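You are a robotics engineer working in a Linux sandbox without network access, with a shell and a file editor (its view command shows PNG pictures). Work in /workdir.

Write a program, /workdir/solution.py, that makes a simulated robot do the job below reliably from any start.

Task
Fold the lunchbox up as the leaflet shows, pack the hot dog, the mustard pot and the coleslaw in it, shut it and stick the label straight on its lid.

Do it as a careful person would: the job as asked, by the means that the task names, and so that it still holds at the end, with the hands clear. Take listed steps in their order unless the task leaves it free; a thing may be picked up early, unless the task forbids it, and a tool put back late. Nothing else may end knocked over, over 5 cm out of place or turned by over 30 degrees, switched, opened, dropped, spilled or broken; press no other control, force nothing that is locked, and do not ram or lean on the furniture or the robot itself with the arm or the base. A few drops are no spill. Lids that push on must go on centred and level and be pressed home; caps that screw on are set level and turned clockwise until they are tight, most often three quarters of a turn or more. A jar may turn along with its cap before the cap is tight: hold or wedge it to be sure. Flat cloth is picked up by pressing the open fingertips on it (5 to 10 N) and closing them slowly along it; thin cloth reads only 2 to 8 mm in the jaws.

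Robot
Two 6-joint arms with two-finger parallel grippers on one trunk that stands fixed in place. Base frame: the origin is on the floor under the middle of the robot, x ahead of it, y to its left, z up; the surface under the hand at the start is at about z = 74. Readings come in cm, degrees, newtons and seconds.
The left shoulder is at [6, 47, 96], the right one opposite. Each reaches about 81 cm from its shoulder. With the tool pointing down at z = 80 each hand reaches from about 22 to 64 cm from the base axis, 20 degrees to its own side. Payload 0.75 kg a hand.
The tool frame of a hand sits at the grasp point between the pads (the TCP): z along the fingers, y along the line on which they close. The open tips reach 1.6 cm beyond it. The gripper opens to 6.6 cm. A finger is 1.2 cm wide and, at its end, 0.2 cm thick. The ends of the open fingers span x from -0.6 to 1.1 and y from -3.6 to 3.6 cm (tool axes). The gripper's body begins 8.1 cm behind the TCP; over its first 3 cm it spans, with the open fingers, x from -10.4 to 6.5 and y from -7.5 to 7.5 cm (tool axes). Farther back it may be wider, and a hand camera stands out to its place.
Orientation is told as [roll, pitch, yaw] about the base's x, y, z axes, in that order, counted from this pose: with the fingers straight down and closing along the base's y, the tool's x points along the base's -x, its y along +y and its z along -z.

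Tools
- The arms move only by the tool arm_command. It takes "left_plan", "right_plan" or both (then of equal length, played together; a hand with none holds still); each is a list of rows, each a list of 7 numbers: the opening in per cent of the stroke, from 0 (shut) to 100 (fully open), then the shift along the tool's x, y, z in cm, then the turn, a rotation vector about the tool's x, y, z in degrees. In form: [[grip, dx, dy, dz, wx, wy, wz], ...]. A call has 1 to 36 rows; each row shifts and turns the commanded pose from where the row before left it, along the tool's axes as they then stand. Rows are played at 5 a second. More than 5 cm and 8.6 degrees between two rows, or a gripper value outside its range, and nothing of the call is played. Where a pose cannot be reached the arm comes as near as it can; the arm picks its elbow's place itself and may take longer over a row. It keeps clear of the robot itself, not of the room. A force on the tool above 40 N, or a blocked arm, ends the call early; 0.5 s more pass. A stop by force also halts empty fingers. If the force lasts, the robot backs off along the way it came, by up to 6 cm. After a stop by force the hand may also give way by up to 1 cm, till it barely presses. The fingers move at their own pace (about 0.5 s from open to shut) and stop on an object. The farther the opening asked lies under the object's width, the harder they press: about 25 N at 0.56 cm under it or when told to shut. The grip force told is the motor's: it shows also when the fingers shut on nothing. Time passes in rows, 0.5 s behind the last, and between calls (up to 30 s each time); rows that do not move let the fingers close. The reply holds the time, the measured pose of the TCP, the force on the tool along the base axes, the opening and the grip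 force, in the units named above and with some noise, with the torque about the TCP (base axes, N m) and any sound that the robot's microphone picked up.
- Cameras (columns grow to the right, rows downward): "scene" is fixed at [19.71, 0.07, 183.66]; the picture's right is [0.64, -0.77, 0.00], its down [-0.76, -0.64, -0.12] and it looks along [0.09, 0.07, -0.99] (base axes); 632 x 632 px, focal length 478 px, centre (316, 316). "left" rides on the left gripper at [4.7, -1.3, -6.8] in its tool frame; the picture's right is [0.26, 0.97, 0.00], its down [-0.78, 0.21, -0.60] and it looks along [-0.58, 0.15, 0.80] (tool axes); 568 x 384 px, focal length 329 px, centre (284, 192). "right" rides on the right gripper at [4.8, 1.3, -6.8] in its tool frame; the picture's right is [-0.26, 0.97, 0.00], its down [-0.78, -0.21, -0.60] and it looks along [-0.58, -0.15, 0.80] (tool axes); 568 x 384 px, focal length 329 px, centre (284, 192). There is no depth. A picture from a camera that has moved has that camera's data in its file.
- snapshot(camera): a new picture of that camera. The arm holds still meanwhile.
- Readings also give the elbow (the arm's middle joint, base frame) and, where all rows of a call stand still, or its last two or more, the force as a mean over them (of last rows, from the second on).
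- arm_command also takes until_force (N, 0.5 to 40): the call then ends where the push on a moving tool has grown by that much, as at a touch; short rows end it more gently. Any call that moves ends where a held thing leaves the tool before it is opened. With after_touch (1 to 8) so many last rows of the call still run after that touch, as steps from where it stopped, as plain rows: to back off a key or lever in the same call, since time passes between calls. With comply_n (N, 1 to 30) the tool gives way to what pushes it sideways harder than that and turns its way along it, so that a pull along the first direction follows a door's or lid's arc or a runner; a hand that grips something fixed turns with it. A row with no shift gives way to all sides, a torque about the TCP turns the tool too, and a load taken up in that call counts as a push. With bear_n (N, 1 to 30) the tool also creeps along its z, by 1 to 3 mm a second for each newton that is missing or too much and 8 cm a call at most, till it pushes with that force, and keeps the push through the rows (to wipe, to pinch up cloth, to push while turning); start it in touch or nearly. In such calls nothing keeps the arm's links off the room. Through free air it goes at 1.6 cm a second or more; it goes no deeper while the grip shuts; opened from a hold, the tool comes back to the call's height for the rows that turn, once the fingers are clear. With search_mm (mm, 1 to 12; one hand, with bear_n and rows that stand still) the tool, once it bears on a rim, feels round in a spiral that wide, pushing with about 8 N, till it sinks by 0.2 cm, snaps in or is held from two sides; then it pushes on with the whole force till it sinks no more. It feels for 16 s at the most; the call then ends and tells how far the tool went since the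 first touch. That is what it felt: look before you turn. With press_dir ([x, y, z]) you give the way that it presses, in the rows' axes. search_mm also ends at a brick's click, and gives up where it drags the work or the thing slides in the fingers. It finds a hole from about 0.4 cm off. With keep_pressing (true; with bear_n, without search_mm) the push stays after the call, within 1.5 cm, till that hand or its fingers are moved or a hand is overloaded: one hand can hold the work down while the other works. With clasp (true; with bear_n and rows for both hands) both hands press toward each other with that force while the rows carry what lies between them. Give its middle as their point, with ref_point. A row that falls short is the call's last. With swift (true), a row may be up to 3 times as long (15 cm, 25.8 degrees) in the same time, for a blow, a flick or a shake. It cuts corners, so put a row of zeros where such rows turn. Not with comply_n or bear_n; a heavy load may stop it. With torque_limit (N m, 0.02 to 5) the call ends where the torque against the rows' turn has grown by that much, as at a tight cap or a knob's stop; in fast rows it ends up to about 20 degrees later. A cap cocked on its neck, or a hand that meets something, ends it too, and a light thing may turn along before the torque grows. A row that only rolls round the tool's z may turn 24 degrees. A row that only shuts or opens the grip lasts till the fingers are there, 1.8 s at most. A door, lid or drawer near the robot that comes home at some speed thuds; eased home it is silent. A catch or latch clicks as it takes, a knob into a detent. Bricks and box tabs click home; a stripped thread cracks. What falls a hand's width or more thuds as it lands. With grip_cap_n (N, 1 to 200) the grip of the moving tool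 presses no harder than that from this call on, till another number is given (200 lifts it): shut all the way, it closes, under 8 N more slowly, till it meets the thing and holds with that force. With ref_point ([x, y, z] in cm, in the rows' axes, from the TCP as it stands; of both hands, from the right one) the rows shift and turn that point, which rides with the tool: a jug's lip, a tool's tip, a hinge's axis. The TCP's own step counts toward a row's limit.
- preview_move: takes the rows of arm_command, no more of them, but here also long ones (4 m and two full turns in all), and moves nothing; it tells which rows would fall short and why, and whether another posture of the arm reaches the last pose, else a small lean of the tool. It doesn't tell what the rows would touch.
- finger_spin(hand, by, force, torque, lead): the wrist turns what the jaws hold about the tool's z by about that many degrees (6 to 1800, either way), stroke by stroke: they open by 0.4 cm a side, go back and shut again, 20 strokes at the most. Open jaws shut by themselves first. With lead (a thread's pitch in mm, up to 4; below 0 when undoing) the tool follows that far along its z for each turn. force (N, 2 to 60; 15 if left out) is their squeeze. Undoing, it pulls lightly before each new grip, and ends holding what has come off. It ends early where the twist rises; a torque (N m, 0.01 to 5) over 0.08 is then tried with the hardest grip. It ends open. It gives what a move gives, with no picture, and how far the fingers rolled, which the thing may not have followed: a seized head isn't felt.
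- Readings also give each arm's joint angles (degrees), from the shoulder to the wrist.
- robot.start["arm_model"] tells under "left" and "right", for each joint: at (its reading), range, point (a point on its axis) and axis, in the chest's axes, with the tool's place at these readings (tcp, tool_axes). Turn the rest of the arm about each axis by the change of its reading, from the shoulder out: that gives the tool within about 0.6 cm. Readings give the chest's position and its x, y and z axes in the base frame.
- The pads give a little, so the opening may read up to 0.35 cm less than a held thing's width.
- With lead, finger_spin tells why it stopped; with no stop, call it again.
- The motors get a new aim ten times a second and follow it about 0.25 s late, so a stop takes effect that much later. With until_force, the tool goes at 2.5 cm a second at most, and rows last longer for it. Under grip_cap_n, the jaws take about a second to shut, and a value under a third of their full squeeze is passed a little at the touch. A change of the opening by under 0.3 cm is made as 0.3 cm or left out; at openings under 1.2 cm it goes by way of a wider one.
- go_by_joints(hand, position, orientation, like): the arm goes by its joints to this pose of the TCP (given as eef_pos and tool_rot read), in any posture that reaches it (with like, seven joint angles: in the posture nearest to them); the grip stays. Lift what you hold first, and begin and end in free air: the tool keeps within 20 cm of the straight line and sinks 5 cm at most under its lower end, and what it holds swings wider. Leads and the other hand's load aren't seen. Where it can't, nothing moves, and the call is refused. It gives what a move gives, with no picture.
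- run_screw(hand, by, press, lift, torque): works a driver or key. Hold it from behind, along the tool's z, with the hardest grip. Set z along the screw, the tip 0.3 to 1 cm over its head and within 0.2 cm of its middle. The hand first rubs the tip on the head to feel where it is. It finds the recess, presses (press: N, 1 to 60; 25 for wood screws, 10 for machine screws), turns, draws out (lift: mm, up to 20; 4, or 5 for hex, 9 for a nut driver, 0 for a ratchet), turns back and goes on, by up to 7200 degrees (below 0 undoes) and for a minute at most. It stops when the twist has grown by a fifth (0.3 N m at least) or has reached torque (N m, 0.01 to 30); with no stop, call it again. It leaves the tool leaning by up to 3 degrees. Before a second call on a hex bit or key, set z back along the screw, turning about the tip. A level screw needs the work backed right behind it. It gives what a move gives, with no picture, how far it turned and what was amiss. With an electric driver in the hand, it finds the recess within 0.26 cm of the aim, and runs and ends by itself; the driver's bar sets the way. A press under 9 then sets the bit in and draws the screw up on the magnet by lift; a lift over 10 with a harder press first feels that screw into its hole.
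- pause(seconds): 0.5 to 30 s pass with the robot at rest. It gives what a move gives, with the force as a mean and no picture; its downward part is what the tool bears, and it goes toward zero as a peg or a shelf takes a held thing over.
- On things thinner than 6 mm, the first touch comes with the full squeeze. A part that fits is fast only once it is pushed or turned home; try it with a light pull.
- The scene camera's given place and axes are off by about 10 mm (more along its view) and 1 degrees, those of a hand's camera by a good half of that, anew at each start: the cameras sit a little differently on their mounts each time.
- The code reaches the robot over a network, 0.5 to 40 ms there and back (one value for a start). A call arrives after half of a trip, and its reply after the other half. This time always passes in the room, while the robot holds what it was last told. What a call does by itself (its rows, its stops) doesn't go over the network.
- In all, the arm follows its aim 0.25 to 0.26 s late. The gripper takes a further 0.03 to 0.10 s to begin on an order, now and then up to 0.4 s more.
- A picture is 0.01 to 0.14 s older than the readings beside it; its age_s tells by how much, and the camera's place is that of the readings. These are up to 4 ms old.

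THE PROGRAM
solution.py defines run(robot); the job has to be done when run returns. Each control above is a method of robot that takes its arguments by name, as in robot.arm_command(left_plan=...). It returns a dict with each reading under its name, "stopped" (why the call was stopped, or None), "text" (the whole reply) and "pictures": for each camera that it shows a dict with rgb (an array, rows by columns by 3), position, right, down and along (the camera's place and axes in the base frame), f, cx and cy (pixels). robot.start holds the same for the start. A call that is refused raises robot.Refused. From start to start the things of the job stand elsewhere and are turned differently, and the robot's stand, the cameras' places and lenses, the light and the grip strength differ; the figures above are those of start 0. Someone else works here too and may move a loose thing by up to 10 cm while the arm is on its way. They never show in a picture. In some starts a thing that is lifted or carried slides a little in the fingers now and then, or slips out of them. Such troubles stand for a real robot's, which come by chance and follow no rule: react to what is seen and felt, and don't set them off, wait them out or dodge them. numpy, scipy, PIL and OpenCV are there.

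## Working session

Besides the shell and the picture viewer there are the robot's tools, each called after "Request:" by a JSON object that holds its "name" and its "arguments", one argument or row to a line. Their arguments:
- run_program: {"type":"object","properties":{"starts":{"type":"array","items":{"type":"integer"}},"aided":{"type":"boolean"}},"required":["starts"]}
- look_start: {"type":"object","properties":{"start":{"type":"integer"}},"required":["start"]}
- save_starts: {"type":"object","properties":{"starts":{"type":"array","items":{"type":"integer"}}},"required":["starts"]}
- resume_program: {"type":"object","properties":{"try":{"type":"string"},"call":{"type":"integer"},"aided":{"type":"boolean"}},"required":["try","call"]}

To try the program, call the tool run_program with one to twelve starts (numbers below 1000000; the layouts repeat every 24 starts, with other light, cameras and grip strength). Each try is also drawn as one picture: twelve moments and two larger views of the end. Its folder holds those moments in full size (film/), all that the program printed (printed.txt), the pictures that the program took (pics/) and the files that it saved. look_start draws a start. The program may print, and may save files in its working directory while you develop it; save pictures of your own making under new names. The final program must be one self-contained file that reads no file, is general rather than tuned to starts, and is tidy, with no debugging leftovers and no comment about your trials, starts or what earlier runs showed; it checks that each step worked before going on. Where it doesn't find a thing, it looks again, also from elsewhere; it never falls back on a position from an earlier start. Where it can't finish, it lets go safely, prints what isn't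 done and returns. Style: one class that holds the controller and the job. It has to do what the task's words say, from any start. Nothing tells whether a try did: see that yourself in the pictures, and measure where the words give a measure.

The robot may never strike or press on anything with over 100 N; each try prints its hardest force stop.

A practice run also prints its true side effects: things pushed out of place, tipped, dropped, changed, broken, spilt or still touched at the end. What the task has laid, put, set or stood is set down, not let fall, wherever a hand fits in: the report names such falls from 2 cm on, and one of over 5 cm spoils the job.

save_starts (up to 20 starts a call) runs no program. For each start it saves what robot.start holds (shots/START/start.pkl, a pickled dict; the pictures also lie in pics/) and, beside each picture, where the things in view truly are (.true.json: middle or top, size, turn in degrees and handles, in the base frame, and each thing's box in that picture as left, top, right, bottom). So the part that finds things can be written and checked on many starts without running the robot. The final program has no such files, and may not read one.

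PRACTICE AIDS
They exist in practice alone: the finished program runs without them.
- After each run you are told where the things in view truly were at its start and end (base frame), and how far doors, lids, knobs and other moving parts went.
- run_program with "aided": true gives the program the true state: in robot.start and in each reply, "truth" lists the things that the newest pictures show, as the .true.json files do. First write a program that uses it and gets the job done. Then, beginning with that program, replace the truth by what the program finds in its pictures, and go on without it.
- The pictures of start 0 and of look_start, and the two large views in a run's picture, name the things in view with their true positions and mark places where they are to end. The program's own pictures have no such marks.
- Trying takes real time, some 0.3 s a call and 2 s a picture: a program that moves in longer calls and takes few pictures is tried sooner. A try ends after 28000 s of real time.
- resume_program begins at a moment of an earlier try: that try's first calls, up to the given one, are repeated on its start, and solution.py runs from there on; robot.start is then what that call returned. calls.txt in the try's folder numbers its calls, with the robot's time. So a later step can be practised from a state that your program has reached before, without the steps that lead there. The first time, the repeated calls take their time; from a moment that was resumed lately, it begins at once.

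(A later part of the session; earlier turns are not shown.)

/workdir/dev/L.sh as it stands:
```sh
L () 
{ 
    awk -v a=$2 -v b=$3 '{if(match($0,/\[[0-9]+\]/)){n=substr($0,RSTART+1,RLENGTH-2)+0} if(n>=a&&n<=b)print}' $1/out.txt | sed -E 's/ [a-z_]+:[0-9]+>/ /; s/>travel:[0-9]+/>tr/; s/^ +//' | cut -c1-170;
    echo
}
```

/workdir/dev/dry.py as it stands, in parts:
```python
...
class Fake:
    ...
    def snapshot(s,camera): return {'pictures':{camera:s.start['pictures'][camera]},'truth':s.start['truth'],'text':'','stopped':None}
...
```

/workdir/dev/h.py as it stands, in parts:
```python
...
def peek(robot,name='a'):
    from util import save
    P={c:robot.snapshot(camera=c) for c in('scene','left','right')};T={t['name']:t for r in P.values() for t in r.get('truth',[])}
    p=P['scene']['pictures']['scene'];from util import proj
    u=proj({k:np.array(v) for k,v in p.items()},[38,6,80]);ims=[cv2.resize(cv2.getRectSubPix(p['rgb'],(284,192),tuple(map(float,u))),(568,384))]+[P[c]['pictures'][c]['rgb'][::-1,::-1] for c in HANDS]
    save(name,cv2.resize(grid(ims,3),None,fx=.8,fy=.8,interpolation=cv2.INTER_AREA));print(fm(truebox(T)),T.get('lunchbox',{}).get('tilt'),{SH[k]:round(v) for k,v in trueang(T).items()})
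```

```bash
cd /workdir; cat src/p5.py; cat dev/h.py; cat dev/mk.sh; cat dev/sum.sh; cat dev/sweep.py
```

```text
    # ---- Packing

    def packed(self, name):
        return (abs(to_local(self.box, to_world(self.food[name], ZERO))) < [6, 9, 1]).all()

    def way_in(self, name, aside=0.0):
        """Open poses from beside the lid down to the place of a piece of food in the box."""
        x, y, azimuth, tilt = PACKING[name]
        R = self.facing(azimuth, tilt)
        release = pose_at(self.spot(x, y + aside, 1.3) + R[:, 2] * [1, 1, 0], R, min(STROKE, FOOD[name][1] + .8))
        return [shifted(release, self.toward(*shift)) for shift in ((-2.5, 5, 7.3), (0, 2, 7.3), (0, 0, 7), ZERO)]

    def look_inside(self, name):
        """Where a piece of food lies in the box."""
        self.survey('left')
        self.travel({'left': self.lookout('left', self.spot(0, 0, 3), self.box[2] - 30, 15, 18)})
        place = self.find_food([self.look('left')], name, np.r_[self.box[:2], self.box[2] + 90], 9, 27, .3)
        if place is not None:
            self.food[name] = place
        if place is None or not self.packed(name):
            raise RuntimeError(f'the {name} is not in the box')
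        return to_local(self.box, to_world(place, ZERO))

    def pack(self, name):
        def plan():
            grips = [(room - self.strain('left', pose), pose)
                     for pose, _, room in self.food_grips(name, PACKING[name][3:])]
            if not grips:
                raise RuntimeError(f'there is no room to take the {name}')
            return max(grips, key=lambda grip: grip[0])[1]

        if name == 'hot dog':
            self.hold_box('right', PACKING_PLACE)
            self.go('right', pressed(self.handle(), 10))
        else:
            self.release_box()
            self.survey()
        self.seek_food(name)
        if not self.packed(name):
            *way, release = self.way_in(name)
            lifted, beside = raised(self.pick(name, plan), 4.4), pose_at(self.spot(-3, 25, 5.4), release.R)
            self.carry(name, lifted, *self.sweep('left', lifted, beside), speed=12)
            self.carry(name, raised(beside, 3.2), *way, speed=12)
            self.set_down(name, release)
            self.go('left', *way[::-1], speed=8, grip_cap_n=200)
        x, y, _ = self.look_inside(name)
        if name == 'hot dog' and x < 2:
            self.settle_hot_dog(y)
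        del self.food[name]
        self.done.add(name)

    def settle_hot_dog(self, aside):
        """Centre the hot dog between the sides, then slide it to the back, where the hand has no room."""
        def at(x, z, lean=0):
            return pose_at(self.spot(x, 0, z), rot_z(self.box[2]) @ rot_y(-lean) @ aim(*PACKING['hot dog'][2:]))

        if abs(aside) > .4:
            down, (*way, release) = self.way_in('hot dog', np.clip(aside, -4, 4)), self.way_in('hot dog')
            self.travel({'left': down[0]})
            self.go('left', *down, speed=8)
            self.go('left', shifted(down[-1], gap=0), dwell=6, grip_cap_n=5)
            self.set_down('hot dog', release)
            self.go('left', *way[::-1], speed=8, grip_cap_n=200)
        self.travel({'left': at(-4, 9)})
        self.go('left', at(-4, 1.8), at(-2, 1.8, 3), at(.55, 1.8, 9), at(-.7, 1.8, 5), at(-2, 9), speed=5)

    # ---- The lid

    def fold_wing(self, hand):
        """Turn a wing in with one finger and squeeze it against the lid to set its crease."""
        def at(angle):
            give = 2 * ramp(angle - rest, 0, 40) * max(cos(angle), -.15)
            x, y = WALL - give - 4.2 * sin(angle), 9.2 - .5 * ramp(angle, 60, 120) + 4.2 * cos(angle)
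            pose = self.inward(hand, x + .25 * cos(angle), y + .25 * sin(angle), 12.3, 70,
                               np.interp(angle, [20, 90], [22, 0]), 0)
            return pose_at(pose.p, pose.R, 5.5 if angle < 100 else 6.9 - x, -np.sign(pose.R[:, 1] @ self.toward(1, 0)))

        self.hold_box(OTHER[hand], LID_PLACE)
        self.go(OTHER[hand], pressed(self.handle(), 18))
        outward, rest = self.toward(0, 8 * SIDE[hand]), self.angles[f'{hand} wing']
        self.travel({hand: shifted(at(rest - 30), outward)})
        self.expect(f'{hand} wing', 92, 30, 130)
        self.go(hand, at(rest - 30))
        self.go(hand, *map(at, np.linspace(rest - 30, 90, 8)), speed=5)
        self.go(hand, *map(at, (105, 120, 135, 150)), speed=2.5, dwell=2)
        self.call('pause', seconds=10)
        self.go(hand, at(135), at(110), at(88), shifted(at(88), outward), speed=8)
        self.doubt('lid', 'flap')
        self.survey()

    @staticmethod
    def on_flap(lid, flap, radius, off=0.0):
        """x and z of a point at a radius from the tuck flap's crease and some way off its outer face."""
        return (WALL - LID * sin(lid) - radius * sin(lid + flap) + off * cos(lid + flap),
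                WALL + LID * cos(lid) + radius * cos(lid + flap) + off * sin(lid + flap))

    def fold_flap(self):
        def at(lid, flap, gap=0.0, radius=1.4):
            x, z = self.on_flap(lid, flap, radius)
            return self.inward('left', x, 4, z, 22, roll=0, lean=-lid - flap, gap=gap)

        self.hold_box('right', LID_PLACE)
        lid, flap = self.angles['lid'], self.angles['flap']
        self.travel({'left': at(lid, flap, STROKE, 7.5)})
        self.go('left', at(lid, flap, STROKE))
        self.pinch('left', 'tuck flap')
        self.expect('lid', 5, -30, 45)
        self.expect('flap', 54, -20, 100)
        self.go('left', *(at(np.interp(share, [0, .4], [lid, -5]), flap + share * (110 - flap))
                          for share in np.linspace(0, 1, 12)[1:]), dwell=5)
        self.go('left', at(5, 80), at(15, 55))
        self.go('left', at(8, 56), at(8, 56, 4), at(8, 56, 4), at(8, 56, 4, 8), speed=8)
        self.survey()

    def shut_lid(self):
        """Ride the flap's crease with a finger on either side, and steer the flap behind the front wall."""
        def astride(x, z, lean, gap, finger, force):
            pose = self.inward('left', x, -1.5, z, 13, roll=0, lean=lean)
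            return pose_at(pose.p, pose.R, gap, finger * np.sign(pose.R[:, 1] @ self.toward(1, 0)), -force * UP)

        def by_flap(lid, flap, force=0, gap=6.2, off=.25):
            x, z = self.on_flap(lid, flap, 4, off)
            depth = .15 - (x - WALL) * cos(lid) - (z - WALL) * sin(lid)
            lean = np.degrees(np.arccos(np.clip(depth / gap, -1, 1))) - lid
            return astride(x, z, min(np.interp(lid, [0, 30], [-10, 0]), lean), gap, -1, force)

        def by_lid(lid, lean, radius):
            return astride(WALL - radius * sin(lid), WALL + .25 + radius * cos(lid), lean, STROKE, 1, 5)

        def backstop(x, y, z=4.5):
            return self.inward('right', x, y, z, 55, 25, 110)

        self.release_box()
        self.survey()
        lid, flap = self.angles['lid'], self.angles['flap']
        self.travel({'left': by_flap(lid, flap - 4, off=2), 'right': backstop(10, 14, 10)})
        self.go('right', backstop(8.5, 7, 6), backstop(7.1, 6))
        self.expect('lid', 90, -10, 95)
        self.expect('flap', 89, -20, 120)
        self.go('left', by_flap(lid, flap + 6), by_flap(max(lid, .6 * lid + 9), 92, 4), by_flap(max(lid, 25), 102, 4),
                speed=5)
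        for angle, fold in ((36, 110), (48, 114), (60, 116), (68, 114)):
            self.trim('left')
            self.go('left', by_flap(angle, fold, 5, 4.9), speed=4)
        self.trim('left')
        self.go('left', by_lid(71, -22, 8.2), speed=3, dwell=2)
        self.go('left', by_lid(80, -8, 8.2), by_lid(90, 0, 9), speed=2, dwell=5)
        self.bias['left'] = np.zeros(6)
        self.move({'left': [raised(self.goal['left'], 6)], 'right': [backstop(9, 7, 6), backstop(10, 14, 10)]})
        self.survey()
        if self.angles['lid'] > 86:
            self.done.add('shut')

    # ---- The label

    @staticmethod
    def label_grip(place, point, tilt, swing, gap):
        """The right hand with its lower fingertip at a point and its fingers closing along the label."""
        return pose_at(to_world(place, point), rot_z(place[2]) @ rot_y(-tilt) @ rot_x(swing) @ aim(0, 0, -90), gap, 1)

    def at_label(self, tilt, swing, bend, gap=STROKE, back=0.0):
        """The lower fingertip under the label's overhanging end when that is bent up by some angle."""
        x = 1.3 * sin(tilt) - 2.9 - 2.8 * cos(bend) - back
        z = max(2.8 * sin(bend) - 1.3 * cos(tilt), -.55 * STROKE * sin(tilt))
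        return self.label_grip(self.label, [x, 0, LABEL_HEIGHT + z], tilt, swing, gap)

    def over_lid(self, aside, swing, angle, gap=0.0):
        """The hand when the label rises at an angle from its far end on the lid."""
        point = [5.9 - 9.65 * cos(angle), aside, 6.4 + 9.65 * sin(angle)]
        return self.label_grip(self.label_target(), point, 50, swing, gap)

    def label_target(self):
        return np.r_[self.spot(0, LABEL_Y)[:2], self.box[2]]

    def take_label(self):
        """Scoop the overhanging end up with one finger, pinch it and peel the label off its feeder."""
        def before(tilt, swing, margin):
            return self.at_label(tilt, swing, 0, back=margin + 1.3 * sin(tilt))

        def merit(option):
            tilt, swing, margin = option
            poses = [shifted(before(*option), share * peel) for share in (0, .4, .8, 1.4)]
            poses += [self.showing(swing), *(self.over_lid(0, swing, angle) for angle in (52, 10))]
            room = min(self.room('right', pose, self.surroundings('label', 'feeder')) for pose in poses)
            if room < -50:
                return -np.inf
            joints = np.array([self.solve('right', pose) for pose in poses])
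            ease = min(joints[:, 4].min(), 20) + .5 * min(joints[:, 2].min(), 40) - .05 * np.ptp(joints, axis=0).max()
            strain = max(self.strain('right', pose) for pose in poses)
            return 30 * min(room, 1.3) + 100 * min(room, .6) + 2 * ease - 20 * strain + tilt + 60 * margin

        self.seek_label()
        self.travel({'right': self.lookout('right', to_world(self.label, LABEL_HEIGHT * UP), self.label[2], 8, 21)})
        place = self.find_label([self.look('right')], self.label, 2, 8)
        if place is None:
            raise RuntimeError('the label is not where it was seen')
        self.label, peel = place, rot_z(place[2]) @ [5.6, 0, 10.7]
        tilt, swing, margin = max(itertools.product(range(15, 41, 5), (0, -12, 12), (1, .8, .6)), key=merit)
        at = partial(self.at_label, tilt, swing)
        self.travel({'right': raised(before(tilt, swing, margin), 4)})
        self.go('right', before(tilt, swing, margin), speed=6)
        self.go('right', *map(at, np.linspace(0, 90 - tilt, 5)),
                *(at(90 - tilt, gap) for gap in (5.4, 4.2, 3, 2, 1, 0, 0, 0)), speed=2)
        self.go('right', shifted(self.goal['right'], peel), speed=4)
        return swing

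    def showing(self, swing):
        return self.label_grip(self.label_target(), [-3.95, 0, 16], 90, swing, 0)

    def show_label(self, swing):
        """Hold the label level under the other hand's camera, and see how it sits in the fingers."""
        target = self.label_target()
        self.go('right', *self.sweep('right', self.goal['right'], self.showing(swing)), speed=16)
        for azimuth, tilt in ((-90, 12), (-120, 20)):
            self.travel({'left': self.lookout('left', to_world(target, [2, 0, 16]), azimuth, tilt, 28)})
            place = self.find_label([self.look('left')], target, 4, 32, 14.7, droop=.3, least=.6)
            if place is not None:
                return to_local(place, self.measured('right').p)[1], max(-16, swing + target[2] - place[2])
        raise RuntimeError('the label is not in the fingers')

    def on_label(self, x, y=LABEL_Y, lean=-6):
        return self.inward('left', x, y, 6.3, lean=lean, gap=3.5)

    def label_on_lid(self):
        """Where on the lid the label lies."""
        place = self.find_label(self.survey(), self.label_target(), 5, 24, WALL)
        if place is None:
            self.done.discard('label laid')
            raise RuntimeError('the label is not on the lid')
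        return to_local(self.box, to_world(place, ZERO))

    def lay_label(self):
        """Land the label's far end on the lid and lay the rest down after it."""
        swing = self.take_label()
        self.survey('left')
        self.travel({'left': raised(self.parked('left'), 4)})
        laying = partial(self.over_lid, *self.show_label(swing))
        self.travel({'left': shifted(self.on_label(0, lean=0), self.toward(0, 24, 8))})
        self.go('right', raised(laying(52), 2))
        self.go('right', laying(52), speed=3, dwell=2)
        self.go('right', *map(laying, (45, 38, 31, 24, 17, 10)), speed=4)
        self.pin('left', self.on_label(3.8, lean=6), 6)
        self.go('right', *(laying(10, gap) for gap in (1, 2, 2, 2)))
        self.go('right', *(shifted(laying(10, 2), self.toward(x, 0, z)) for x, z in ((-1.5, -.4), (-3, 1.2))), speed=2)
        self.done.add('label laid')
        self.move({hand: [raised(self.goal[hand], 6)] for hand in HANDS})

    def press_label(self):
        middle, y, _ = self.label_on_lid()
        dabs = [self.on_label(x, y) for x in np.clip(middle + np.linspace(5, -5, 11), -5.4, 5.6)]
        self.travel({'right': self.parked('right'), 'left': raised(dabs[0], 3)})
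        self.go('left', *(pose for dab in dabs for pose in (
            raised(dab, .9), raised(dab, .5), dab, pressed(dab, 6), pressed(dab, 6), raised(dab, .7))))
        self.go('left', raised(self.goal['left'], 5))
        self.label_on_lid()
        self.done.add('labelled')

    # ---- The whole job

    def next_step(self):
        """The first thing that is not yet as it should be, and the step that sees to it."""
        angles, done = self.angles, self.done
        begun = any(angles[f'{hand} back ear'] > 45 for hand in HANDS)
        steps = [('find the blank', 'calibrated' in done, self.calibrate),
                 ('make room', 'laid out' in done, self.lay_out),
                 ('raise the back wall', begun or angles['back'] >= 68 and angles['front'] >= 12, self.fold_back),
                 ('raise the front wall', begun or angles['front'] >= 70, self.fold_front)]
        steps += [(f'fold the {hand} ears', min(angles[f'{hand} front ear'], angles[f'{hand} back ear']) >= 70,
                   partial(self.fold_ears, hand)) for hand in ('right', 'left')]
        steps += [(f'lock the {hand} side', f'{hand} side' in done, partial(self.fold_side, hand)) for hand in HANDS]
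        steps += [(f'pack the {name}', name in done, partial(self.pack, name)) for name in FOOD]
        if 'shut' not in done:
            steps += [(f'fold the {hand} wing', angles[f'{hand} wing'] >= 80, partial(self.fold_wing, hand))
                      for hand in ('right', 'left')]
            steps += [('fold the tuck flap', angles['flap'] >= 35, self.fold_flap), ('shut the lid', False, self.shut_lid)]
        steps += [('lay the label on the lid', 'label laid' in done, self.lay_label),
                  ('press the label on', 'labelled' in done, self.press_label)]
        return [(what, step) for what, finished, step in steps if not finished]

    def let_go(self):
        """Put down what is carried, open the fingers and draw both hands back."""
        self.bias = {hand: np.zeros(6) for hand in HANDS}
        if self.carried:
            hand, pose = self.carried
            self.carried = None
            self.go(hand, raised(self.goal[hand], max(0, pose.p[2] + 8 - self.goal[hand].p[2])), raised(pose, 8, 0),
                    raised(pose, 0, 0), pose, dwell=3)
        for hand in sorted(HANDS, key=self.holds):
            if self.holds(hand):
                self.release_box()
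            elif .1 < self.measured(hand).gap < 3:
                self.go(hand, raised(self.goal[hand], .4), raised(self.goal[hand], .4, 3), dwell=3, grip_cap_n=200)
            self.travel({hand: self.parked(hand)})
            self.anchor(hand, self.parked(hand))

    def take_stock(self):
        self.let_go()
        if 'calibrated' in self.done:
            self.survey()

    def attempt(self, what, step):
        self.tries[what] += 1
        try:
            step()
        except (RuntimeError, ValueError) as trouble:
            print(f'While trying to {what}: {trouble}')
            return False
        return True

    def work(self):
        steps = self.next_step()
        while steps and self.tries[steps[0][0]] < 5:
            if not (self.attempt(*steps[0]) or any(self.attempt('take stock', self.take_stock) for _ in range(3))):
                break
            steps = self.next_step()
        any(self.attempt('let go', self.let_go) for _ in range(3))
        print('Not done: ' + ', '.join(what for what, _ in steps) if steps else 'The lunchbox is packed and labelled.')


def run(robot):
    LunchboxPacker(robot).work()
"""dev harness around the final program"""
import sys,os,time,traceback,copy
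sys.path[:0]=['/workdir/dev']
from util import pickle,json,glob,grid,Image
import importlib.util
_sp=importlib.util.spec_from_file_location('final',os.environ.get('FINAL','/workdir/src/final.py'));final=importlib.util.module_from_spec(_sp);sys.modules['final']=final;_sp.loader.exec_module(final)
from final import *
TN={'front':'front wall','back':'back wall','lid':'lid','flap':'tuck flap'};SH={'front':'F','back':'B','lid':'Lid','flap':'T','floor':'fl'}
for h in HANDS:
    for a,b,c in(('front ear','front ear','FE'),('back ear','back ear','BE'),('outer','outer wall','O'),('top','wall top','T'),('inner','inner wall','I'),('wing','lid wing','W')):
        TN[f'{h} {a}']=f'{h} {b}';SH[f'{h} {a}']=h[0]+c
fm=lambda v,k=1:' '.join(f'{x:.{k}f}' for x in np.ravel(v))
def truebox(T):
    M={'lunchbox':0,'lunchbox back wall':6.4,'lunchbox front wall':-6.4,'lunchbox left outer wall':10.32j,'lunchbox right outer wall':-10.32j}
    N=[n for n in M if n in T]
    if len(N)<2: return np.r_[T['lunchbox']['centre'][:2],T['lunchbox']['yaw']+90] if 'lunchbox' in T else None
    a=np.array([M[n] for n in N]);b=np.array([complex(*T[n].get('pivot',T[n]['centre'])[:2]) for n in N])
    r=np.sum((b-b.mean())*np.conj(a-a.mean()));r/=abs(r);c=b.mean()-r*a.mean();return np.array([c.real,c.imag,np.degrees(np.angle(r))])
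def trueang(T):
    A={k:T['lunchbox '+v]['now'] for k,v in TN.items() if 'lunchbox '+v in T};b=truebox(T)
    for w in('back','front'):
        for h in HANDS:
            e=T.get(f'lunchbox {h} {w} ear')
            if e and w not in A and b is not None: A[w]=np.degrees(np.arctan2(abs(e['axis'][2]),SIDE[h]*(np.array(e['axis'])@rot_z(b[2]))[0]))
    return A
def trueplace(T,n):
    if n not in T: return None
    t=T[n];return np.r_[t['centre'][:2],(t['yaw']+90+180)%360-180 if n=='label' else (t['yaw']+90)%180-90 if n=='hot dog' else 0]
def overlay(s,v,small=False):
    im=v.rgb.copy();P,l,w=s.box_probes(v,s.box_model(s.angles))
    for u in project(v.camera,to_world(s.box,P[(l<8)&(w>.05)])):
        if abs(u).max()<2000: cv2.circle(im,tuple(np.rint(u).astype(int).tolist()),1 if v.name!='scene' else 0,(0,255,0),-1)
    return show(s,v,im)
def show(s,v,im):
    if v.name=='scene':
        u=project(v.camera,s.spot(3,0,4));im=cv2.resize(cv2.getRectSubPix(im,(284,192),tuple(map(float,u))),(568,384))
    else: im=im[::-1,::-1]
    return np.ascontiguousarray(im)
def packview(v): return dict(name=v.name,png=cv2.imencode('.png',v.rgb)[1],open=cv2.imencode('.png',v.open.astype(np.uint8))[1],camera=v.camera,T=v.T,n=v.n,joints=getattr(v,'joints',None),told=getattr(v,'told',None),hands=v.hands)
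def loadview(d):
    v=SimpleNamespace(**{**d,'rgb':cv2.imdecode(d['png'],-1),'open':cv2.imdecode(d['open'],-1).astype(np.float32)});LunchboxPacker.develop(v);return v
class Stop(BaseException): pass
class Dev(LunchboxPacker):
    use=()      # which finders are replaced by the truth
    until=None  # stop before this step
    def setup(s,resume=None):
        s.D=SimpleNamespace(n=0,views={},fits=[],states={},what='',t0=time.time(),count=0);s.shift=np.zeros(3)
        if resume:
            st=pickle.load(open(f'/workdir/runs/{resume[0]}/states.pkl','rb'))
            s.__dict__.update(pickle.loads(st[resume[1]]));s.D.n=resume[1];s.D.states={k:v for k,v in st.items() if k<resume[1]}
    def keep(s):
        s.D.states[s.D.n]=pickle.dumps({k:({a:b for a,b in v.items() if a!='pictures'} if k=='reading' else v) for k,v in s.__dict__.items() if k not in('robot','D')})
    def call(s,name,**kw):
        r=super().call(name,**kw);s.D.n+=1
        if name=='arm_command':
            o=f'  [{s.D.n}] {r["clock"]} '+'>'.join(f'{f.name}:{f.lineno}' for f in traceback.extract_stack() if f.filename.endswith('final.py') and f.name not in('work','attempt','move','play','go'))
            for h in HANDS:
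                if h+'_plan' in kw and s.box is not None:
                    P=s.measured(h);o+=f' {h[0].upper()}({fm(to_local(s.box,P.p))}) e({fm((P.p-s.goal[h].p)@rot_z(s.box[2])*10,0)}) F({fm(r[h+"_force"],0)}) g{P.gap:.2f}'
            print(o)
        if name!='snapshot':
            for l in r['text'].split('\n'):
                if l and not l.startswith(('left_','right_','clock','chest')) and 'allow a turn' not in l and 'stops so far' not in l: print('   !!',l[:200])
        return r
    def look(s,name):
        v=super().look(name);v.T={t['name']:t for t in s.reading.get('truth',[])};v.n=s.D.n;v.hands={h:s.measured(h) for h in HANDS};s.D.views[v.n]=packview(v);return v
    @staticmethod
    def merged(views):
        T={}
        for v in views: T.update(v.T)
        return T
    def calibrate(s):
        super().calibrate();T=s.merged(SimpleNamespace(T=v['T']) for v in s.D.views.values())
        if T: s.shift=s.box-truebox(T);print('* calibrated',fm(s.box),'err',fm(s.shift,2),'scene',s.scene_camera is not None)
    def fit_box(s,views,hinges,*a,**k):
        rec=dict(kind='box',what=s.D.what,views=[v.n for v in views],box=np.array(s.box),angles=dict(s.angles),hinges=dict(hinges),a=a,k=k,shift=s.shift,done=set(s.done));s.D.fits.append(rec)
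        q=super().fit_box(views,hinges,*a,**k);T=s.merged(views);tb=truebox(T) if T else None
        if tb is None: print(f'* fit[{s.D.n}] q{q:.2f} ({fm(s.box)})',' '.join(f'{SH[n]}={s.angles[n]:.0f}' for n in hinges));return q
        A=trueang(T)
        print(f'* fit[{s.D.n}] q{q:.2f} true({fm(tb+s.shift)}) err({fm(s.box-tb-s.shift)})',' '.join(f'{SH[n]}{"=" if n in hinges else "~"}{A[n]:.0f}'+(f'({s.angles[n]-A[n]:+.0f})' if abs(s.angles[n]-A[n])>3.5 else '') for n in A if n in hinges or abs(s.angles[n]-A[n])>6))
        if 'box' in s.use: s.box=tb+s.shift;s.angles={**s.angles,**A};return .5
        return q
    def found(s,kind,name,views,place,a,k):
        s.D.fits.append(dict(kind=kind,what=s.D.what,views=[v.n for v in views],box=np.array(s.box),angles=dict(s.angles),a=a,k=k,shift=s.shift))
        t=trueplace(s.merged(views),name)
        if t is not None: t=t+s.shift*[1,1,0]
        print(f'* {name}[{s.D.n}]',None if place is None else f'({fm(place)})','' if t is None else f'true({fm(t)})' if place is None else f'err({fm(np.r_[(place-t)[:2],(place-t+90)[2]%180-90])})');return t
    def find_food(s,views,*a,**k):
        p=super().find_food(views,*a,**k);t=s.found('food',a[0],views,p,a,k)
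        if 'food' in s.use: return t if t is not None and abs(t-a[1])[:2].max()<a[2]+1 else None
        return p
    def find_label(s,views,*a,**k):
        p=super().find_label(views,*a,**k);t=s.found('label','label',views,p,a,k);return t if 'label' in s.use else p
    def attempt(s,what,step):
        s.keep();s.D.what=what;print(f'## [{s.D.n}] {s.reading["clock"]:.0f}s {what}')
        if s.until and s.until(what): raise Stop
        return super().attempt(what,step)
    watch=();cams=('scene',);every=1
    def move(s,ways,speed=12.0,dwell=0,**kw):
        st=[f for f in traceback.extract_stack() if f.name in s.watch]
        if not st: return super().move(ways,speed,dwell,**kw)
        n=max(map(len,ways.values()))
        for k in range(0,n,s.every):
            super().move({h:w[min(k,len(w)-1):k+s.every] for h,w in ways.items()},speed,dwell*(k+s.every>=n),**kw);s.see(f'{st[-1].lineno}.{k}')
    def see(s,tag,cams=None):
        V=[s.look(c) for c in cams or s.cams];T=s.merged(V);A=trueang(T);old=getattr(s.D,'told',{});ch={k:v for k,v in A.items() if abs(v-old.get(k,s.angles[k]))>2.5};s.D.told={**old,**ch};b=truebox(T)
        print(f'% {tag}','' if b is None else fm(b+s.shift-s.box),' '.join(f'{SH[k]}={v:.0f}' for k,v in ch.items()))
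        for v in V[:getattr(s,'shown',1)]:
            im=show(s,v,v.rgb);cv2.putText(im,tag,(4,24),0,.9,(0,200,0),2);s.D.shots=getattr(s.D,'shots',[])+[im]
        return T
    def finish(s):
        if hasattr(s.D,'shots'):
            n=len(s.D.shots);M=grid(s.D.shots,int(np.ceil(n**.5)));k=min(.8,(.8e6/M.shape[0]/M.shape[1])**.5);Image.fromarray(M).save('see.png');Image.fromarray(cv2.resize(M,None,fx=k,fy=k,interpolation=cv2.INTER_AREA)).save('/workdir/v/see.png')
        s.keep();pickle.dump(s.D.states,open('states.pkl','wb'));pickle.dump((s.D.views,s.D.fits),open('views.pkl','wb'))
def lab(cls,robot,resume=None,fn=None):
    sys.stdout=open('out.txt','w',buffering=1)
    s=cls(robot);s.setup(resume)
    try: fn(s) if fn else s.work()
    except Stop: pass
    except Exception as e: print('## CRASH',[f'{os.path.basename(f.filename)}:{f.lineno}' for f in traceback.extract_tb(e.__traceback__)][1:],repr(e)[:300])
    s.finish();print(f'## end [{s.D.n}] {s.reading["clock"]:.0f}s real {time.time()-s.D.t0:.0f}s');sys.stdout.close();sys.stdout=sys.__stdout__
    return s
def peek(robot,name='a'):
    from util import save
    P={c:robot.snapshot(camera=c) for c in('scene','left','right')};T={t['name']:t for r in P.values() for t in r.get('truth',[])}
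    p=P['scene']['pictures']['scene'];from util import proj
    u=proj({k:np.array(v) for k,v in p.items()},[38,6,80]);ims=[cv2.resize(cv2.getRectSubPix(p['rgb'],(284,192),tuple(map(float,u))),(568,384))]+[P[c]['pictures'][c]['rgb'][::-1,::-1] for c in HANDS]
    save(name,cv2.resize(grid(ims,3),None,fx=.8,fy=.8,interpolation=cv2.INTER_AREA));print(fm(truebox(T)),T.get('lunchbox',{}).get('tilt'),{SH[k]:round(v) for k,v in trueang(T).items()})
# mk.sh RUN CALL 'class body lines'
cat > /workdir/solution.py <<EOT
import sys; sys.path.insert(0,'/workdir/dev')
from h import *
class X(Dev):
    use=()
    def until(s,what): return s.tries[what]>=2+3*(what=='take stock')
$3
def run(robot): lab(X,robot,$( [ -n "$1" ] && echo "('$1',$2)" || echo None ))
EOT
# summary of the newest run group: sum.sh NNN [pattern]
cd /workdir/runs; for d in $1_*; do echo "=== $d"; grep -E "${2:-^##|!!|While|Not done}" $d/out.txt | sed -E 's/\(the readings are from after the stop\)//; s/; the commanded pose.*//; s/^## //; s/ the / /g; s/^ +//' | cut -c1-170 | tr '\n' ';'; echo; done
import sys; sys.path.insert(0,'/workdir/dev')
from h import *
class X(Dev):
    use=()
    def until(s,what): return s.tries[what]>=2+3*(what=='take stock')
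def run(robot): lab(X,robot)
```

```bash
cd /workdir; sh dev/sum.sh 124; cd runs; . ../dev/L.sh; L 124_start43 238 262; ls 123_start43; cat 123_start43/printed.txt
```

```text
=== 124_start43
[0] 0s find blank;[30] 44s make room;[103] 139s raise back wall;[150] 253s raise front wall;[163] 288s fold right ears;[182] 339s fold left ears;[206] 387s lock left side;!! stopped in row 11 (left hand): held thing left tool;!! heard: click, click;[238] 449s lock right side;!! heard: click, click;[279] 529s pack hot dog;end [279] 529s real 829s;
* fit[238] q0.29 true(38.6 4.1 0.7) err(0.2 0.1 -0.6) B=88 lFE=90 lT=82 lI=97
## [238] 449s lock the right side
[239] 452.6 hold_box:1353>shift_box:1372 R(-6.6 -4.0 3.8) e(-2 -1 -2) F(0 2 4) g0.20
[240] 454.8 hold_box:1354>release_box:1378 R(-6.4 -3.7 10.0) e(1 1 0) F(-0 -1 -6) g3.98
[241] 456.8 hold_box:1355>survey:933>tr L(-5.9 12.8 25.9) e(-3 1 -1) F(9 -4 0) g6.59 R(-5.4 -12.5 26.2) e(1 -0 2) F(-1 0 -6) g6.59
* fit[244] q0.36 true(37.9 12.2 0.7) err(0.3 -0.0 -0.4) rW=0
[245] 461.3 hold_box:1358>tr L(-6.5 4.0 9.0) e(-1 0 -0) F(2 -1 5) g4.91
[246] 462.6 hold_box:1359 L(-6.7 4.0 4.0) e(-3 -0 -0) F(1 -1 4) g4.91
[247] 464.1 hold_box:1360>pinch:1046>grip:491 L(-6.7 4.0 3.9) e(-3 0 -1) F(1 -1 7) g0.20
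[248] 466.1 hold_box:1362>shift_box:1372 L(-6.6 4.2 3.9) e(-2 2 -1) F(0 -1 5) g0.20
[249] 467.0 hold_box:1363>survey:933>tr R(-5.5 -12.7 25.9) e(0 -2 -1) F(-9 -18 -8) g6.59
* fit[251] q0.41 true(37.5 15.2 0.4) err(0.1 0.1 -0.1) 
[252] 468.5 raise_side:1425 L(-5.9 3.7 7.5) e(1 0 0) F(-1 -1 -9) g0.20
[253] 472.2 raise_side:1426>tr R(-0.9 -23.2 9.2) e(2 -1 -2) F(8 7 -5) g6.59
[254] 474.1 raise_side:1427 R(-1.0 -19.7 3.3) e(1 -1 -1) F(-7 -7 4) g6.59
[255] 476.4 raise_side:1429 L(-6.2 3.9 3.9) e(-2 2 -1) F(-4 3 24) g0.20 R(-1.1 -19.9 4.3) e(-1 -1 -3) F(1 2 2) g6.59
[256] 481.8 raise_side:1430 R(-0.9 -8.2 13.4) e(1 1 1) F(-6 -10 4) g6.59
[257] 483.7 raise_side:1432 R(-1.0 -20.3 12.4) e(-0 -1 -1) F(8 8 -5) g6.59
[258] 484.4 fold_side:1511 L(-6.2 3.9 3.9) e(-3 2 -1) F(-2 1 24) g0.20
[259] 488.2 square_lid:1442>tr R(6.6 -18.6 15.3) e(-0 1 1) F(-9 -6 3) g6.59
[260] 490.5 square_lid:1443 R(7.4 -10.5 13.3) e(-1 0 1) F(-15 -12 5) g0.20
[261] 491.8 square_lid:1444>pinch:1046>grip:491 R(7.5 -10.5 13.3) e(-1 0 1) F(-13 -12 4) g0.20
[262] 494.3 square_lid:1448 R(7.5 -10.5 13.2) e(2 -0 -0) F(-13 -10 2) g0.20

calls.txt
film
film.png
pics
printed.txt
solution.py
While trying to lock the right side: the box does not look as it should
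While trying to take stock: the box does not look as it should
While trying to take stock: the box does not look as it should
While trying to take stock: the box does not look as it should
Not done: lock the right side, pack the hot dog, pack the coleslaw, pack the mustard pot, fold the right wing, fold the left wing, fold the tuck flap, shut the lid, lay the label on the lid, press the label on
```

```bash
cd /workdir/runs; ls 123_start43/pics | tr '\n' ' '; echo; wc -l 123_start43/calls.txt; sed -n '225,300p' 123_start43/calls.txt | cut -c1-150; cat ../dev/pv.py
```

```text
000_left.json 000_left.png 000_right.json 000_right.png 000_scene.json 000_scene.png 003_scene.json 003_scene.png 005_right.json 005_right.png 008_right.json 008_right.png 010_right.json 010_right.png 012_right.json 012_right.png 015_right.json 015_right.png 017_right.json 017_right.png 021_left.json 021_left.png 024_left.json 024_left.png 026_left.json 026_left.png 028_left.json 028_left.png 031_left.json 031_left.png 033_left.json 033_left.png 035_scene.json 035_scene.png 037_right.json 037_right.png 039_left.json 039_left.png 042_left.json 042_left.png 044_left.json 044_left.png 055_left.json 055_left.png 058_left.json 058_left.png 069_left.json 069_left.png 071_left.json 071_left.png 083_left.json 083_left.png 084_right.json 084_right.png 085_scene.json 085_scene.png 099_left.json 099_left.png 102_left.json 102_left.png 104_left.json 104_left.png 105_right.json 105_right.png 106_scene.json 106_scene.png 119_left.json 119_left.png 122_left.json 122_left.png 123_right.json 123_right.png 124_scene.json 124_scene.png 133_left.json 133_left.png 134_scene.json 134_scene.png 140_left.json 140_left.png 141_scene.json 141_scene.png 147_left.json 147_left.png 148_scene.json 148_scene.png 154_left.json 154_left.png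 155_scene.json 155_scene.png 166_right.json 166_right.png 167_scene.json 167_scene.png 178_right.json 178_right.png 179_scene.json 179_scene.png 189_left.json 189_left.png 190_right.json 190_right.png 191_scene.json 191_scene.png 204_left.json 204_left.png 205_right.json 205_right.png 206_scene.json 206_scene.png 212_right.json 212_right.png 213_scene.json 213_scene.png 225_right.json 225_right.png 226_scene.json 226_scene.png 230_left.json 230_left.png 231_right.json 231_right.png 232_scene.json 232_scene.png 238_left.json 238_left.png 239_scene.json 239_scene.png 252_left.json 252_left.png 253_scene.json 253_scene.png 255_left.json 255_left.png 256_scene.json 256_scene.png 283_left.json 283_left.png 284_scene.json 284_scene.png 288_left.json 288_left.png 289_right.json 289_right.png 290_scene.json 290_scene.png 296_right.json 296_right.png 297_scene.json 297_scene.png 336_right.json 336_right.png 337_scene.json 337_scene.png 340_right.json 340_right.png 341_scene.json 341_scene.png 380_right.json 380_right.png 381_scene.json 381_scene.png 384_right.json 384_right.png 385_scene.json 385_scene.png 387_right.json 387_right.png 388_scene.json 388_scene.png 427_right.json 427_right.png 428_scene.json 428_scene.png 431_right.json 431_right.png 432_scene.json 432_scene.png 470_right.json 470_right.png 471_scene.json 471_scene.png 474_right.json 474_right.png 475_scene.json 475_scene.png 477_right.json 477_right.png 478_scene.json 478_scene.png 485_left.json 485_left.png 486_right.json 486_right.png 487_scene.json 487_scene.png 489_left.json 489_left.png 490_right.json 490_right.png 491_scene.json 491_scene.png 497_left.json 497_left.png 498_right.json 498_right.png 499_scene.json 499_scene.png 501_left.json 501_left.png 502_right.json 502_right.png 503_scene.json 503_scene.png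 509_left.json 509_left.png 510_right.json 510_right.png 511_scene.json 511_scene.png 513_left.json 513_left.png 514_right.json 514_right.png 515_scene.json 515_scene.png 
481 123_start43/calls.txt
225 399.4 s arm_command
226 399.4 s snapshot
227 399.5 s snapshot
228 401.1 s arm_command
229 403.2 s arm_command
230 405.1 s arm_command
231 407.4 s arm_command
232 412.8 s arm_command
233 414.7 s arm_command
234 415.4 s arm_command
235 418.9 s arm_command
236 421.8 s arm_command
237 423.1 s arm_command
238 426.3 s arm_command
239 430.0 s arm_command
240 434.1 s arm_command
241 435.2 s arm_command
242 437.8 s arm_command
243 441.5 s arm_command
244 445.3 s arm_command
245 446.2 s arm_command
246 446.9 s arm_command
247 448.8 s arm_command
248 450.8 s arm_command
249 453.1 s arm_command
250 454.6 s arm_command
251 457.1 s arm_command
252 457.1 s snapshot
253 457.2 s snapshot
254 460.7 s arm_command
255 462.8 s arm_command
256 464.8 s arm_command
257 464.8 s snapshot
258 464.8 s snapshot
259 464.8 s snapshot
260 469.0 s arm_command
261 470.3 s arm_command
262 471.9 s arm_command
263 473.8 s arm_command
264 474.5 s arm_command
265 474.5 s snapshot
266 474.5 s snapshot
267 475.8 s arm_command
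268 479.3 s arm_command
269 481.2 s arm_command
270 483.6 s arm_command
271 488.9 s arm_command
272 490.8 s arm_command
273 491.5 s arm_command
274 495.2 s arm_command
275 497.7 s arm_command
276 499.0 s arm_command
277 501.5 s arm_command
278 504.0 s arm_command
279 508.2 s arm_command
280 509.3 s arm_command
281 511.8 s arm_command
282 513.1 s arm_command
283 516.0 s arm_command
284 519.8 s arm_command
285 523.2 s arm_command
286 524.1 s arm_command
287 524.8 s arm_command
288 526.7 s arm_command
289 528.6 s arm_command
290 531.0 s arm_command
291 532.5 s arm_command
292 534.6 s arm_command
293 537.1 s arm_command
294 538.6 s arm_command
295 540.5 s arm_command
296 542.9 s arm_command
297 544.4 s arm_command
298 546.5 s arm_command
299 549.0 s arm_command
300 550.5 s arm_command
import sys
from util import *
import numpy as np,cv2
r=sys.argv[1];ims=[]
for n in sys.argv[2:]:
    f=glob.glob(f'/workdir/runs/{r}/pics/{int(n):03d}_*.png')[0];im=np.array(Image.open(f).convert('RGB'))
    im=np.ascontiguousarray(cv2.resize(im[120:408,100:526],(568,384)) if 'scene' in f else im[::-1,::-1]);cv2.putText(im,n,(4,24),0,.9,(0,200,0),2);ims.append(im)
M=grid(ims,int(np.ceil(len(ims)**.5)));k=min(1,(.8e6/M.shape[0]/M.shape[1])**.5);save('a',cv2.resize(M,None,fx=k,fy=k,interpolation=cv2.INTER_AREA))
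```

```bash
cd /workdir; cat > solution.py <<'EOF'
import sys; sys.path.insert(0,'/workdir/dev')
from h import *
def run(robot):
    peek(robot)
    r=robot.snapshot(camera='scene');r2=robot.snapshot(camera='right')
    for t in r.get('truth',[])+r2.get('truth',[]):
        if t['name']=='lunchbox' or 'right' in t['name'] and 'wall' in t['name']: print({k:v for k,v in t.items() if k not in('box',)})
    print(r['text'])
EOF
```

```text
(no output)
```

Request:
{"name": "resume_program", "arguments": {
  "try": "123_start43",
  "call": 269,
  "aided": true
}}

```text
start 43: the program ran to its end; ended at 482 s after 5 calls; force stops 0; side effects: lunch box front is still touched; picture: runs/125_start43/film.png
truly, at the start (base frame, cm): lunchbox middle [28.5, 17.0, 74.1], turned -67.0 degrees; hot dog middle [29.3, 40.2, 76.0], turned 140.0 degrees; lunchbox inside top [28.9, 17.1, 74.3], turned -67.0 degrees; mustard pot middle [60.1, 35.8, 75.3], turned -110.0 degrees; coleslaw middle [50.6, 43.0, 75.7], turned -101.0 degrees; label middle [42.9, -35.5, 81.5], turned -61.0 degrees; lunchbox right front ear middle [24.9, 1.4, 74.1], turned to -0.0 degrees (shut 90.0, open 0.0); lunchbox right wall top middle [35.2, 1.3, 74.1], turned to 0.0 degrees (shut 90.0, open 0.0); lunchbox right outer wall middle [33.8, 4.6, 74.1], turned to 0.0 degrees (shut 90.0, open 0.0); lunchbox right inner wall middle [36.5, -1.8, 74.1], turned to 0.0 degrees (shut 90.0, open 0.0); lunchbox right back ear middle [42.2, 8.8, 74.1], turned to 0.0 degrees (shut 90.0, open 0.0); lunchbox front wall middle [19.8, 13.2, 74.1], turned to 0.0 degrees (shut 90.0, open 0.0); lunchbox back wall middle [37.3, 20.7, 74.1], turned to -0.0 degrees (shut 90.0, open 0.0);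 lunchbox right lid wing middle [50.6, 13.8, 74.1], turned to 0.0 degrees (shut 90.0, open 0.0); lunchbox left back ear middle [32.1, 32.5, 74.1], turned to -0.0 degrees (shut 90.0, open 0.0); lunchbox left inner wall middle [20.5, 35.7, 74.1], turned to -0.0 degrees (shut 90.0, open 0.0)
truly, at the end (base frame, cm): lunchbox middle [39.5, 14.9, 78.1], turned -88.0 degrees; hot dog middle [31.0, 46.2, 75.8], turned -179.0 degrees; lunchbox inside top [39.9, 14.9, 78.2], turned -88.0 degrees; coleslaw middle [51.3, 46.4, 75.7], turned -101.0 degrees; label middle [42.9, -35.5, 81.5], turned -61.0 degrees; lunchbox right inner wall middle [40.1, -5.5, 78.4], turned to -0.1 degrees (shut 90.0, open 0.0); lunchbox right wall top middle [40.0, -2.1, 78.3], turned to 0.6 degrees (shut 90.0, open 0.0); lunchbox front wall middle [33.1, 14.7, 81.1], turned to 90.1 degrees (shut 90.0, open 0.0); lunchbox right outer wall middle [39.9, 1.4, 78.2], turned to 0.6 degrees (shut 90.0, open 0.0); lunchbox left wall top middle [39.2, 24.9, 84.3], turned to 81.5 degrees (shut 90.0, open 0.0); lunchbox left inner wall middle [39.2, 24.5, 81.3], turned to 97.8 degrees (shut 90.0, open 0.0); lunchbox right front ear middle [36.2, 4.2, 81.1], turned to 76.8 degrees (shut 90.0, open 0.0); lunchbox right back ear middle [43.5, 4.5, 81.3], turned to 79.3 degrees (shut 90.0, open 0.0); lunchbox back wall middle [46.0, 15.1, 81.3], turned to 88.1 degrees (shut 90.0, open 0.0); lunchbox lid middle [46.2, 15.2, 90.7], turned to 0.3 degrees (shut 90.0, open 0.0); lunchbox left lid wing middle [46.0, 26.7, 90.7], turned to -3.4 degrees (shut 90.0, open 0.0)
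truly, parts that move: lunchbox right front ear turns from 90 (shut) to 0 (open) degrees: -0 at the start, -23 to 139.8 on the way, 76.8 at the end; lunchbox right wall top turns from 90 (shut) to 0 (open) degrees: 0 at the start, 0 to 0.8 on the way, 0.6 at the end; lunchbox right outer wall turns from 90 (shut) to 0 (open) degrees: 0 at the start, 0 to 3.8 on the way, 0.6 at the end; lunchbox right inner wall turns from 90 (shut) to 0 (open) degrees: 0 at the start, -0.1 to 0 on the way, -0.1 at the end; lunchbox right back ear turns from 90 (shut) to 0 (open) degrees: 0 at the start, -54.8 to 144 on the way, 79.3 at the end; lunchbox front wall turns from 90 (shut) to 0 (open) degrees: 0 at the start, 0 to 146.2 on the way, 90.1 at the end; lunchbox back wall turns from 90 (shut) to 0 (open) degrees: -0 at the start, -0.1 to 154.9 on the way, 88.1 at the end; lunchbox right lid wing turns from 90 (shut) to 0 (open) degrees: 0 at the start, 0 to 0.4 on the way, 0.3 at the end
39.5 14.9 1.7 1 {'F': 90, 'B': 88, 'Lid': 0, 'lBE': 90, 'lT': 82, 'lI': 98, 'lW': -3, 'rFE': 77, 'rBE': 79, 'rO': 1, 'rT': 1, 'rI': 0}
{'name': 'lunchbox', 'centre': [39.5, 14.9, 78.1], 'size': [20.6, 12.8, 0.3], 'yaw': -88.0, 'tilt': 1, 'foot_top_z': [77.8, 78.4]}
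{'name': 'lunchbox right inner wall', 'centre': [40.1, -5.5, 78.4], 'handles': [[40.2, -7.9, 78.4]], 'moves': 'turns', 'axis': [-1.0, -0.03, -0.01], 'pivot': [40.0, -2.4, 78.3], 'now': -0.1, 'shut_open': [90.0, 0.0]}
{'name': 'lunchbox right wall top', 'centre': [40.0, -2.1, 78.3], 'moves': 'turns', 'axis': [-1.0, -0.03, -0.01], 'pivot': [40.0, -1.7, 78.3], 'now': 0.6, 'shut_open': [90.0, 0.0]}
{'name': 'lunchbox right outer wall', 'centre': [39.9, 1.4, 78.2], 'moves': 'turns', 'axis': [-1.0, -0.03, -0.01], 'pivot': [39.8, 4.5, 78.1], 'now': 0.6, 'shut_open': [90.0, 0.0]}
{'name': 'lunchbox', 'centre': [39.5, 14.9, 78.1], 'size': [20.6, 12.8, 0.3], 'yaw': -88.0, 'tilt': 1, 'foot_top_z': [77.8, 78.4]}
{'name': 'lunchbox right inner wall', 'centre': [40.1, -5.5, 78.4], 'handles': [[40.2, -7.9, 78.4]], 'moves': 'turns', 'axis': [-1.0, -0.03, -0.01], 'pivot': [40.0, -2.4, 78.3], 'now': -0.1, 'shut_open': [90.0, 0.0]}
{'name': 'lunchbox right wall top', 'centre': [40.0, -2.1, 78.3], 'moves': 'turns', 'axis': [-1.0, -0.03, -0.01], 'pivot': [40.0, -1.7, 78.3], 'now': 0.6, 'shut_open': [90.0, 0.0]}
{'name': 'lunchbox right outer wall', 'centre': [39.9, 1.4, 78.2], 'moves': 'turns', 'axis': [-1.0, -0.03, -0.01], 'pivot': [39.8, 4.5, 78.1], 'now': 0.6, 'shut_open': [90.0, 0.0]}
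taken
```

View /workdir/v/a.png

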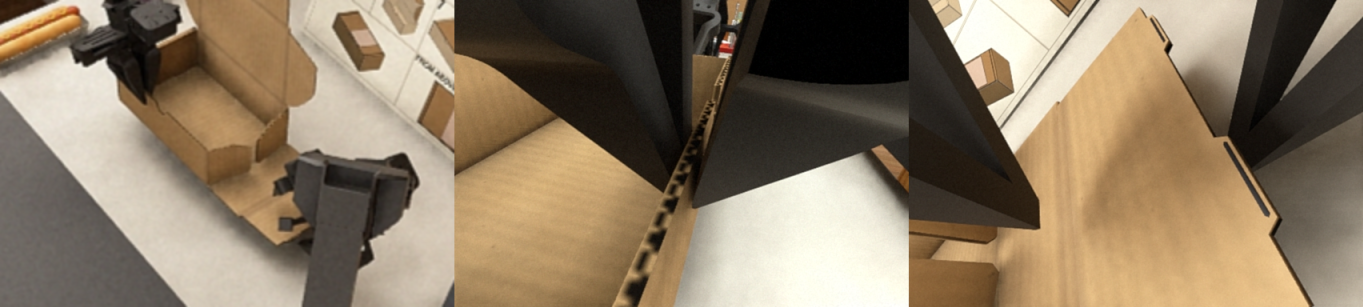

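Request:
{"name": "resume_program", "arguments": {
  "try": "123_start43",
  "call": 270,
  "aided": true
}}

```text
start 43: the program ran to its end; ended at 484 s after 5 calls; force stops 0; side effects: lunch box front is still touched; lunch box right inner is still touched; picture: runs/126_start43/film.png
truly, at the start (base frame, cm): lunchbox middle [28.5, 17.0, 74.1], turned -67.0 degrees; hot dog middle [29.3, 40.2, 76.0], turned 140.0 degrees; lunchbox inside top [28.9, 17.1, 74.3], turned -67.0 degrees; mustard pot middle [60.1, 35.8, 75.3], turned -110.0 degrees; coleslaw middle [50.6, 43.0, 75.7], turned -101.0 degrees; label middle [42.9, -35.5, 81.5], turned -61.0 degrees; lunchbox right front ear middle [24.9, 1.4, 74.1], turned to -0.0 degrees (shut 90.0, open 0.0); lunchbox right wall top middle [35.2, 1.3, 74.1], turned to 0.0 degrees (shut 90.0, open 0.0); lunchbox right outer wall middle [33.8, 4.6, 74.1], turned to 0.0 degrees (shut 90.0, open 0.0); lunchbox right inner wall middle [36.5, -1.8, 74.1], turned to 0.0 degrees (shut 90.0, open 0.0); lunchbox right back ear middle [42.2, 8.8, 74.1], turned to 0.0 degrees (shut 90.0, open 0.0); lunchbox front wall middle [19.8, 13.2, 74.1], turned to 0.0 degrees (shut 90.0, open 0.0); lunchbox back wall middle [37.3, 20.7, 74.1], turned to -0.0 degrees (shut 90.0, open 0.0); lunchbox right lid wing middle [50.6, 13.8, 74.1], turned to 0.0 degrees (shut 90.0, open 0.0); lunchbox left back ear middle [32.1, 32.5, 74.1], turned to -0.0 degrees (shut 90.0, open 0.0); lunchbox left inner wall middle [20.5, 35.7, 74.1], turned to -0.0 degrees (shut 90.0, open 0.0)
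truly, at the end (base frame, cm): lunchbox middle [39.1, 15.1, 74.2], turned -89.0 degrees; hot dog middle [31.0, 46.2, 75.8], turned -179.0 degrees; lunchbox inside top [39.5, 15.1, 74.3], turned -89.0 degrees; mustard pot middle [59.0, 46.6, 75.3], turned -110.0 degrees; coleslaw middle [51.3, 46.4, 75.7], turned -101.0 degrees; label middle [42.9, -35.5, 81.5], turned -61.0 degrees; lunchbox right inner wall middle [39.5, -5.1, 75.9], turned to 3.2 degrees (shut 90.0, open 0.0); lunchbox front wall middle [32.7, 15.0, 77.3], turned to 90.1 degrees (shut 90.0, open 0.0); lunchbox right wall top middle [39.5, -1.8, 75.1], turned to 3.7 degrees (shut 90.0, open 0.0); lunchbox left wall top middle [38.9, 25.1, 80.5], turned to 81.5 degrees (shut 90.0, open 0.0); lunchbox left inner wall middle [38.9, 24.8, 77.5], turned to 97.8 degrees (shut 90.0, open 0.0); lunchbox right outer wall middle [39.4, 1.7, 74.6], turned to 7.5 degrees (shut 90.0, open 0.0); lunchbox left back ear middle [42.5, 25.2, 77.3], turned to 89.6 degrees (shut 90.0, open 0.0); lunchbox right front ear middle [35.7, 4.4, 77.2], turned to 76.8 degrees (shut 90.0, open 0.0); lunchbox right back ear middle [43.0, 4.7, 77.3], turned to 79.3 degrees (shut 90.0, open 0.0); lunchbox back wall middle [45.6, 15.3, 77.3], turned to 88.1 degrees (shut 90.0, open 0.0)
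truly, parts that move: lunchbox right front ear turns from 90 (shut) to 0 (open) degrees: -0 at the start, -0 to 76.8 on the way, 76.8 at the end; lunchbox right wall top turns from 90 (shut) to 0 (open) degrees: 0 at the start, 0 to 3.7 on the way, 3.7 at the end; lunchbox right outer wall turns from 90 (shut) to 0 (open) degrees: 0 at the start, 0 to 7.6 on the way, 7.5 at the end; lunchbox right inner wall turns from 90 (shut) to 0 (open) degrees: 0 at the start, -0.1 to 3.2 on the way, 3.2 at the end; lunchbox right back ear turns from 90 (shut) to 0 (open) degrees: 0 at the start, 0 to 79.3 on the way, 79.3 at the end; lunchbox front wall turns from 90 (shut) to 0 (open) degrees: 0 at the start, 0 to 90.1 on the way, 90.1 at the end; lunchbox back wall turns from 90 (shut) to 0 (open) degrees: -0 at the start, -0 to 88.1 on the way, 88.1 at the end; lunchbox right lid wing turns from 90 (shut) to 0 (open) degrees: 0 at the start, 0 to 0.3 on the way, 0.3 at the end
39.1 15.1 1.2 0 {'F': 90, 'B': 88, 'lBE': 90, 'lT': 82, 'lI': 98, 'rFE': 77, 'rBE': 79, 'rO': 8, 'rT': 4, 'rI': 3}
{'name': 'lunchbox', 'centre': [39.1, 15.1, 74.2], 'size': [20.6, 12.8, 0.3], 'yaw': -89.0, 'tilt': 0, 'foot_top_z': [74.0, 74.3]}
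{'name': 'lunchbox right inner wall', 'centre': [39.5, -5.1, 75.9], 'handles': [[39.6, -7.4, 76.5]], 'moves': 'turns', 'axis': [-1.0, -0.02, 0.0], 'pivot': [39.5, -2.1, 75.1], 'now': 3.2, 'shut_open': [90.0, 0.0]}
{'name': 'lunchbox right wall top', 'centre': [39.5, -1.8, 75.1], 'moves': 'turns', 'axis': [-1.0, -0.02, 0.0], 'pivot': [39.5, -1.5, 75.0], 'now': 3.7, 'shut_open': [90.0, 0.0]}
{'name': 'lunchbox right outer wall', 'centre': [39.4, 1.7, 74.6], 'moves': 'turns', 'axis': [-1.0, -0.02, 0.0], 'pivot': [39.3, 4.8, 74.2], 'now': 7.5, 'shut_open': [90.0, 0.0]}
{'name': 'lunchbox', 'centre': [39.1, 15.1, 74.2], 'size': [20.6, 12.8, 0.3], 'yaw': -89.0, 'tilt': 0, 'foot_top_z': [74.0, 74.3]}
{'name': 'lunchbox right inner wall', 'centre': [39.5, -5.1, 75.9], 'handles': [[39.6, -7.4, 76.5]], 'moves': 'turns', 'axis': [-1.0, -0.02, 0.0], 'pivot': [39.5, -2.1, 75.1], 'now': 3.2, 'shut_open': [90.0, 0.0]}
{'name': 'lunchbox right wall top', 'centre': [39.5, -1.8, 75.1], 'moves': 'turns', 'axis': [-1.0, -0.02, 0.0], 'pivot': [39.5, -1.5, 75.0], 'now': 3.7, 'shut_open': [90.0, 0.0]}
{'name': 'lunchbox right outer wall', 'centre': [39.4, 1.7, 74.6], 'moves': 'turns', 'axis': [-1.0, -0.02, 0.0], 'pivot': [39.3, 4.8, 74.2], 'now': 7.5, 'shut_open': [90.0, 0.0]}
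taken
```

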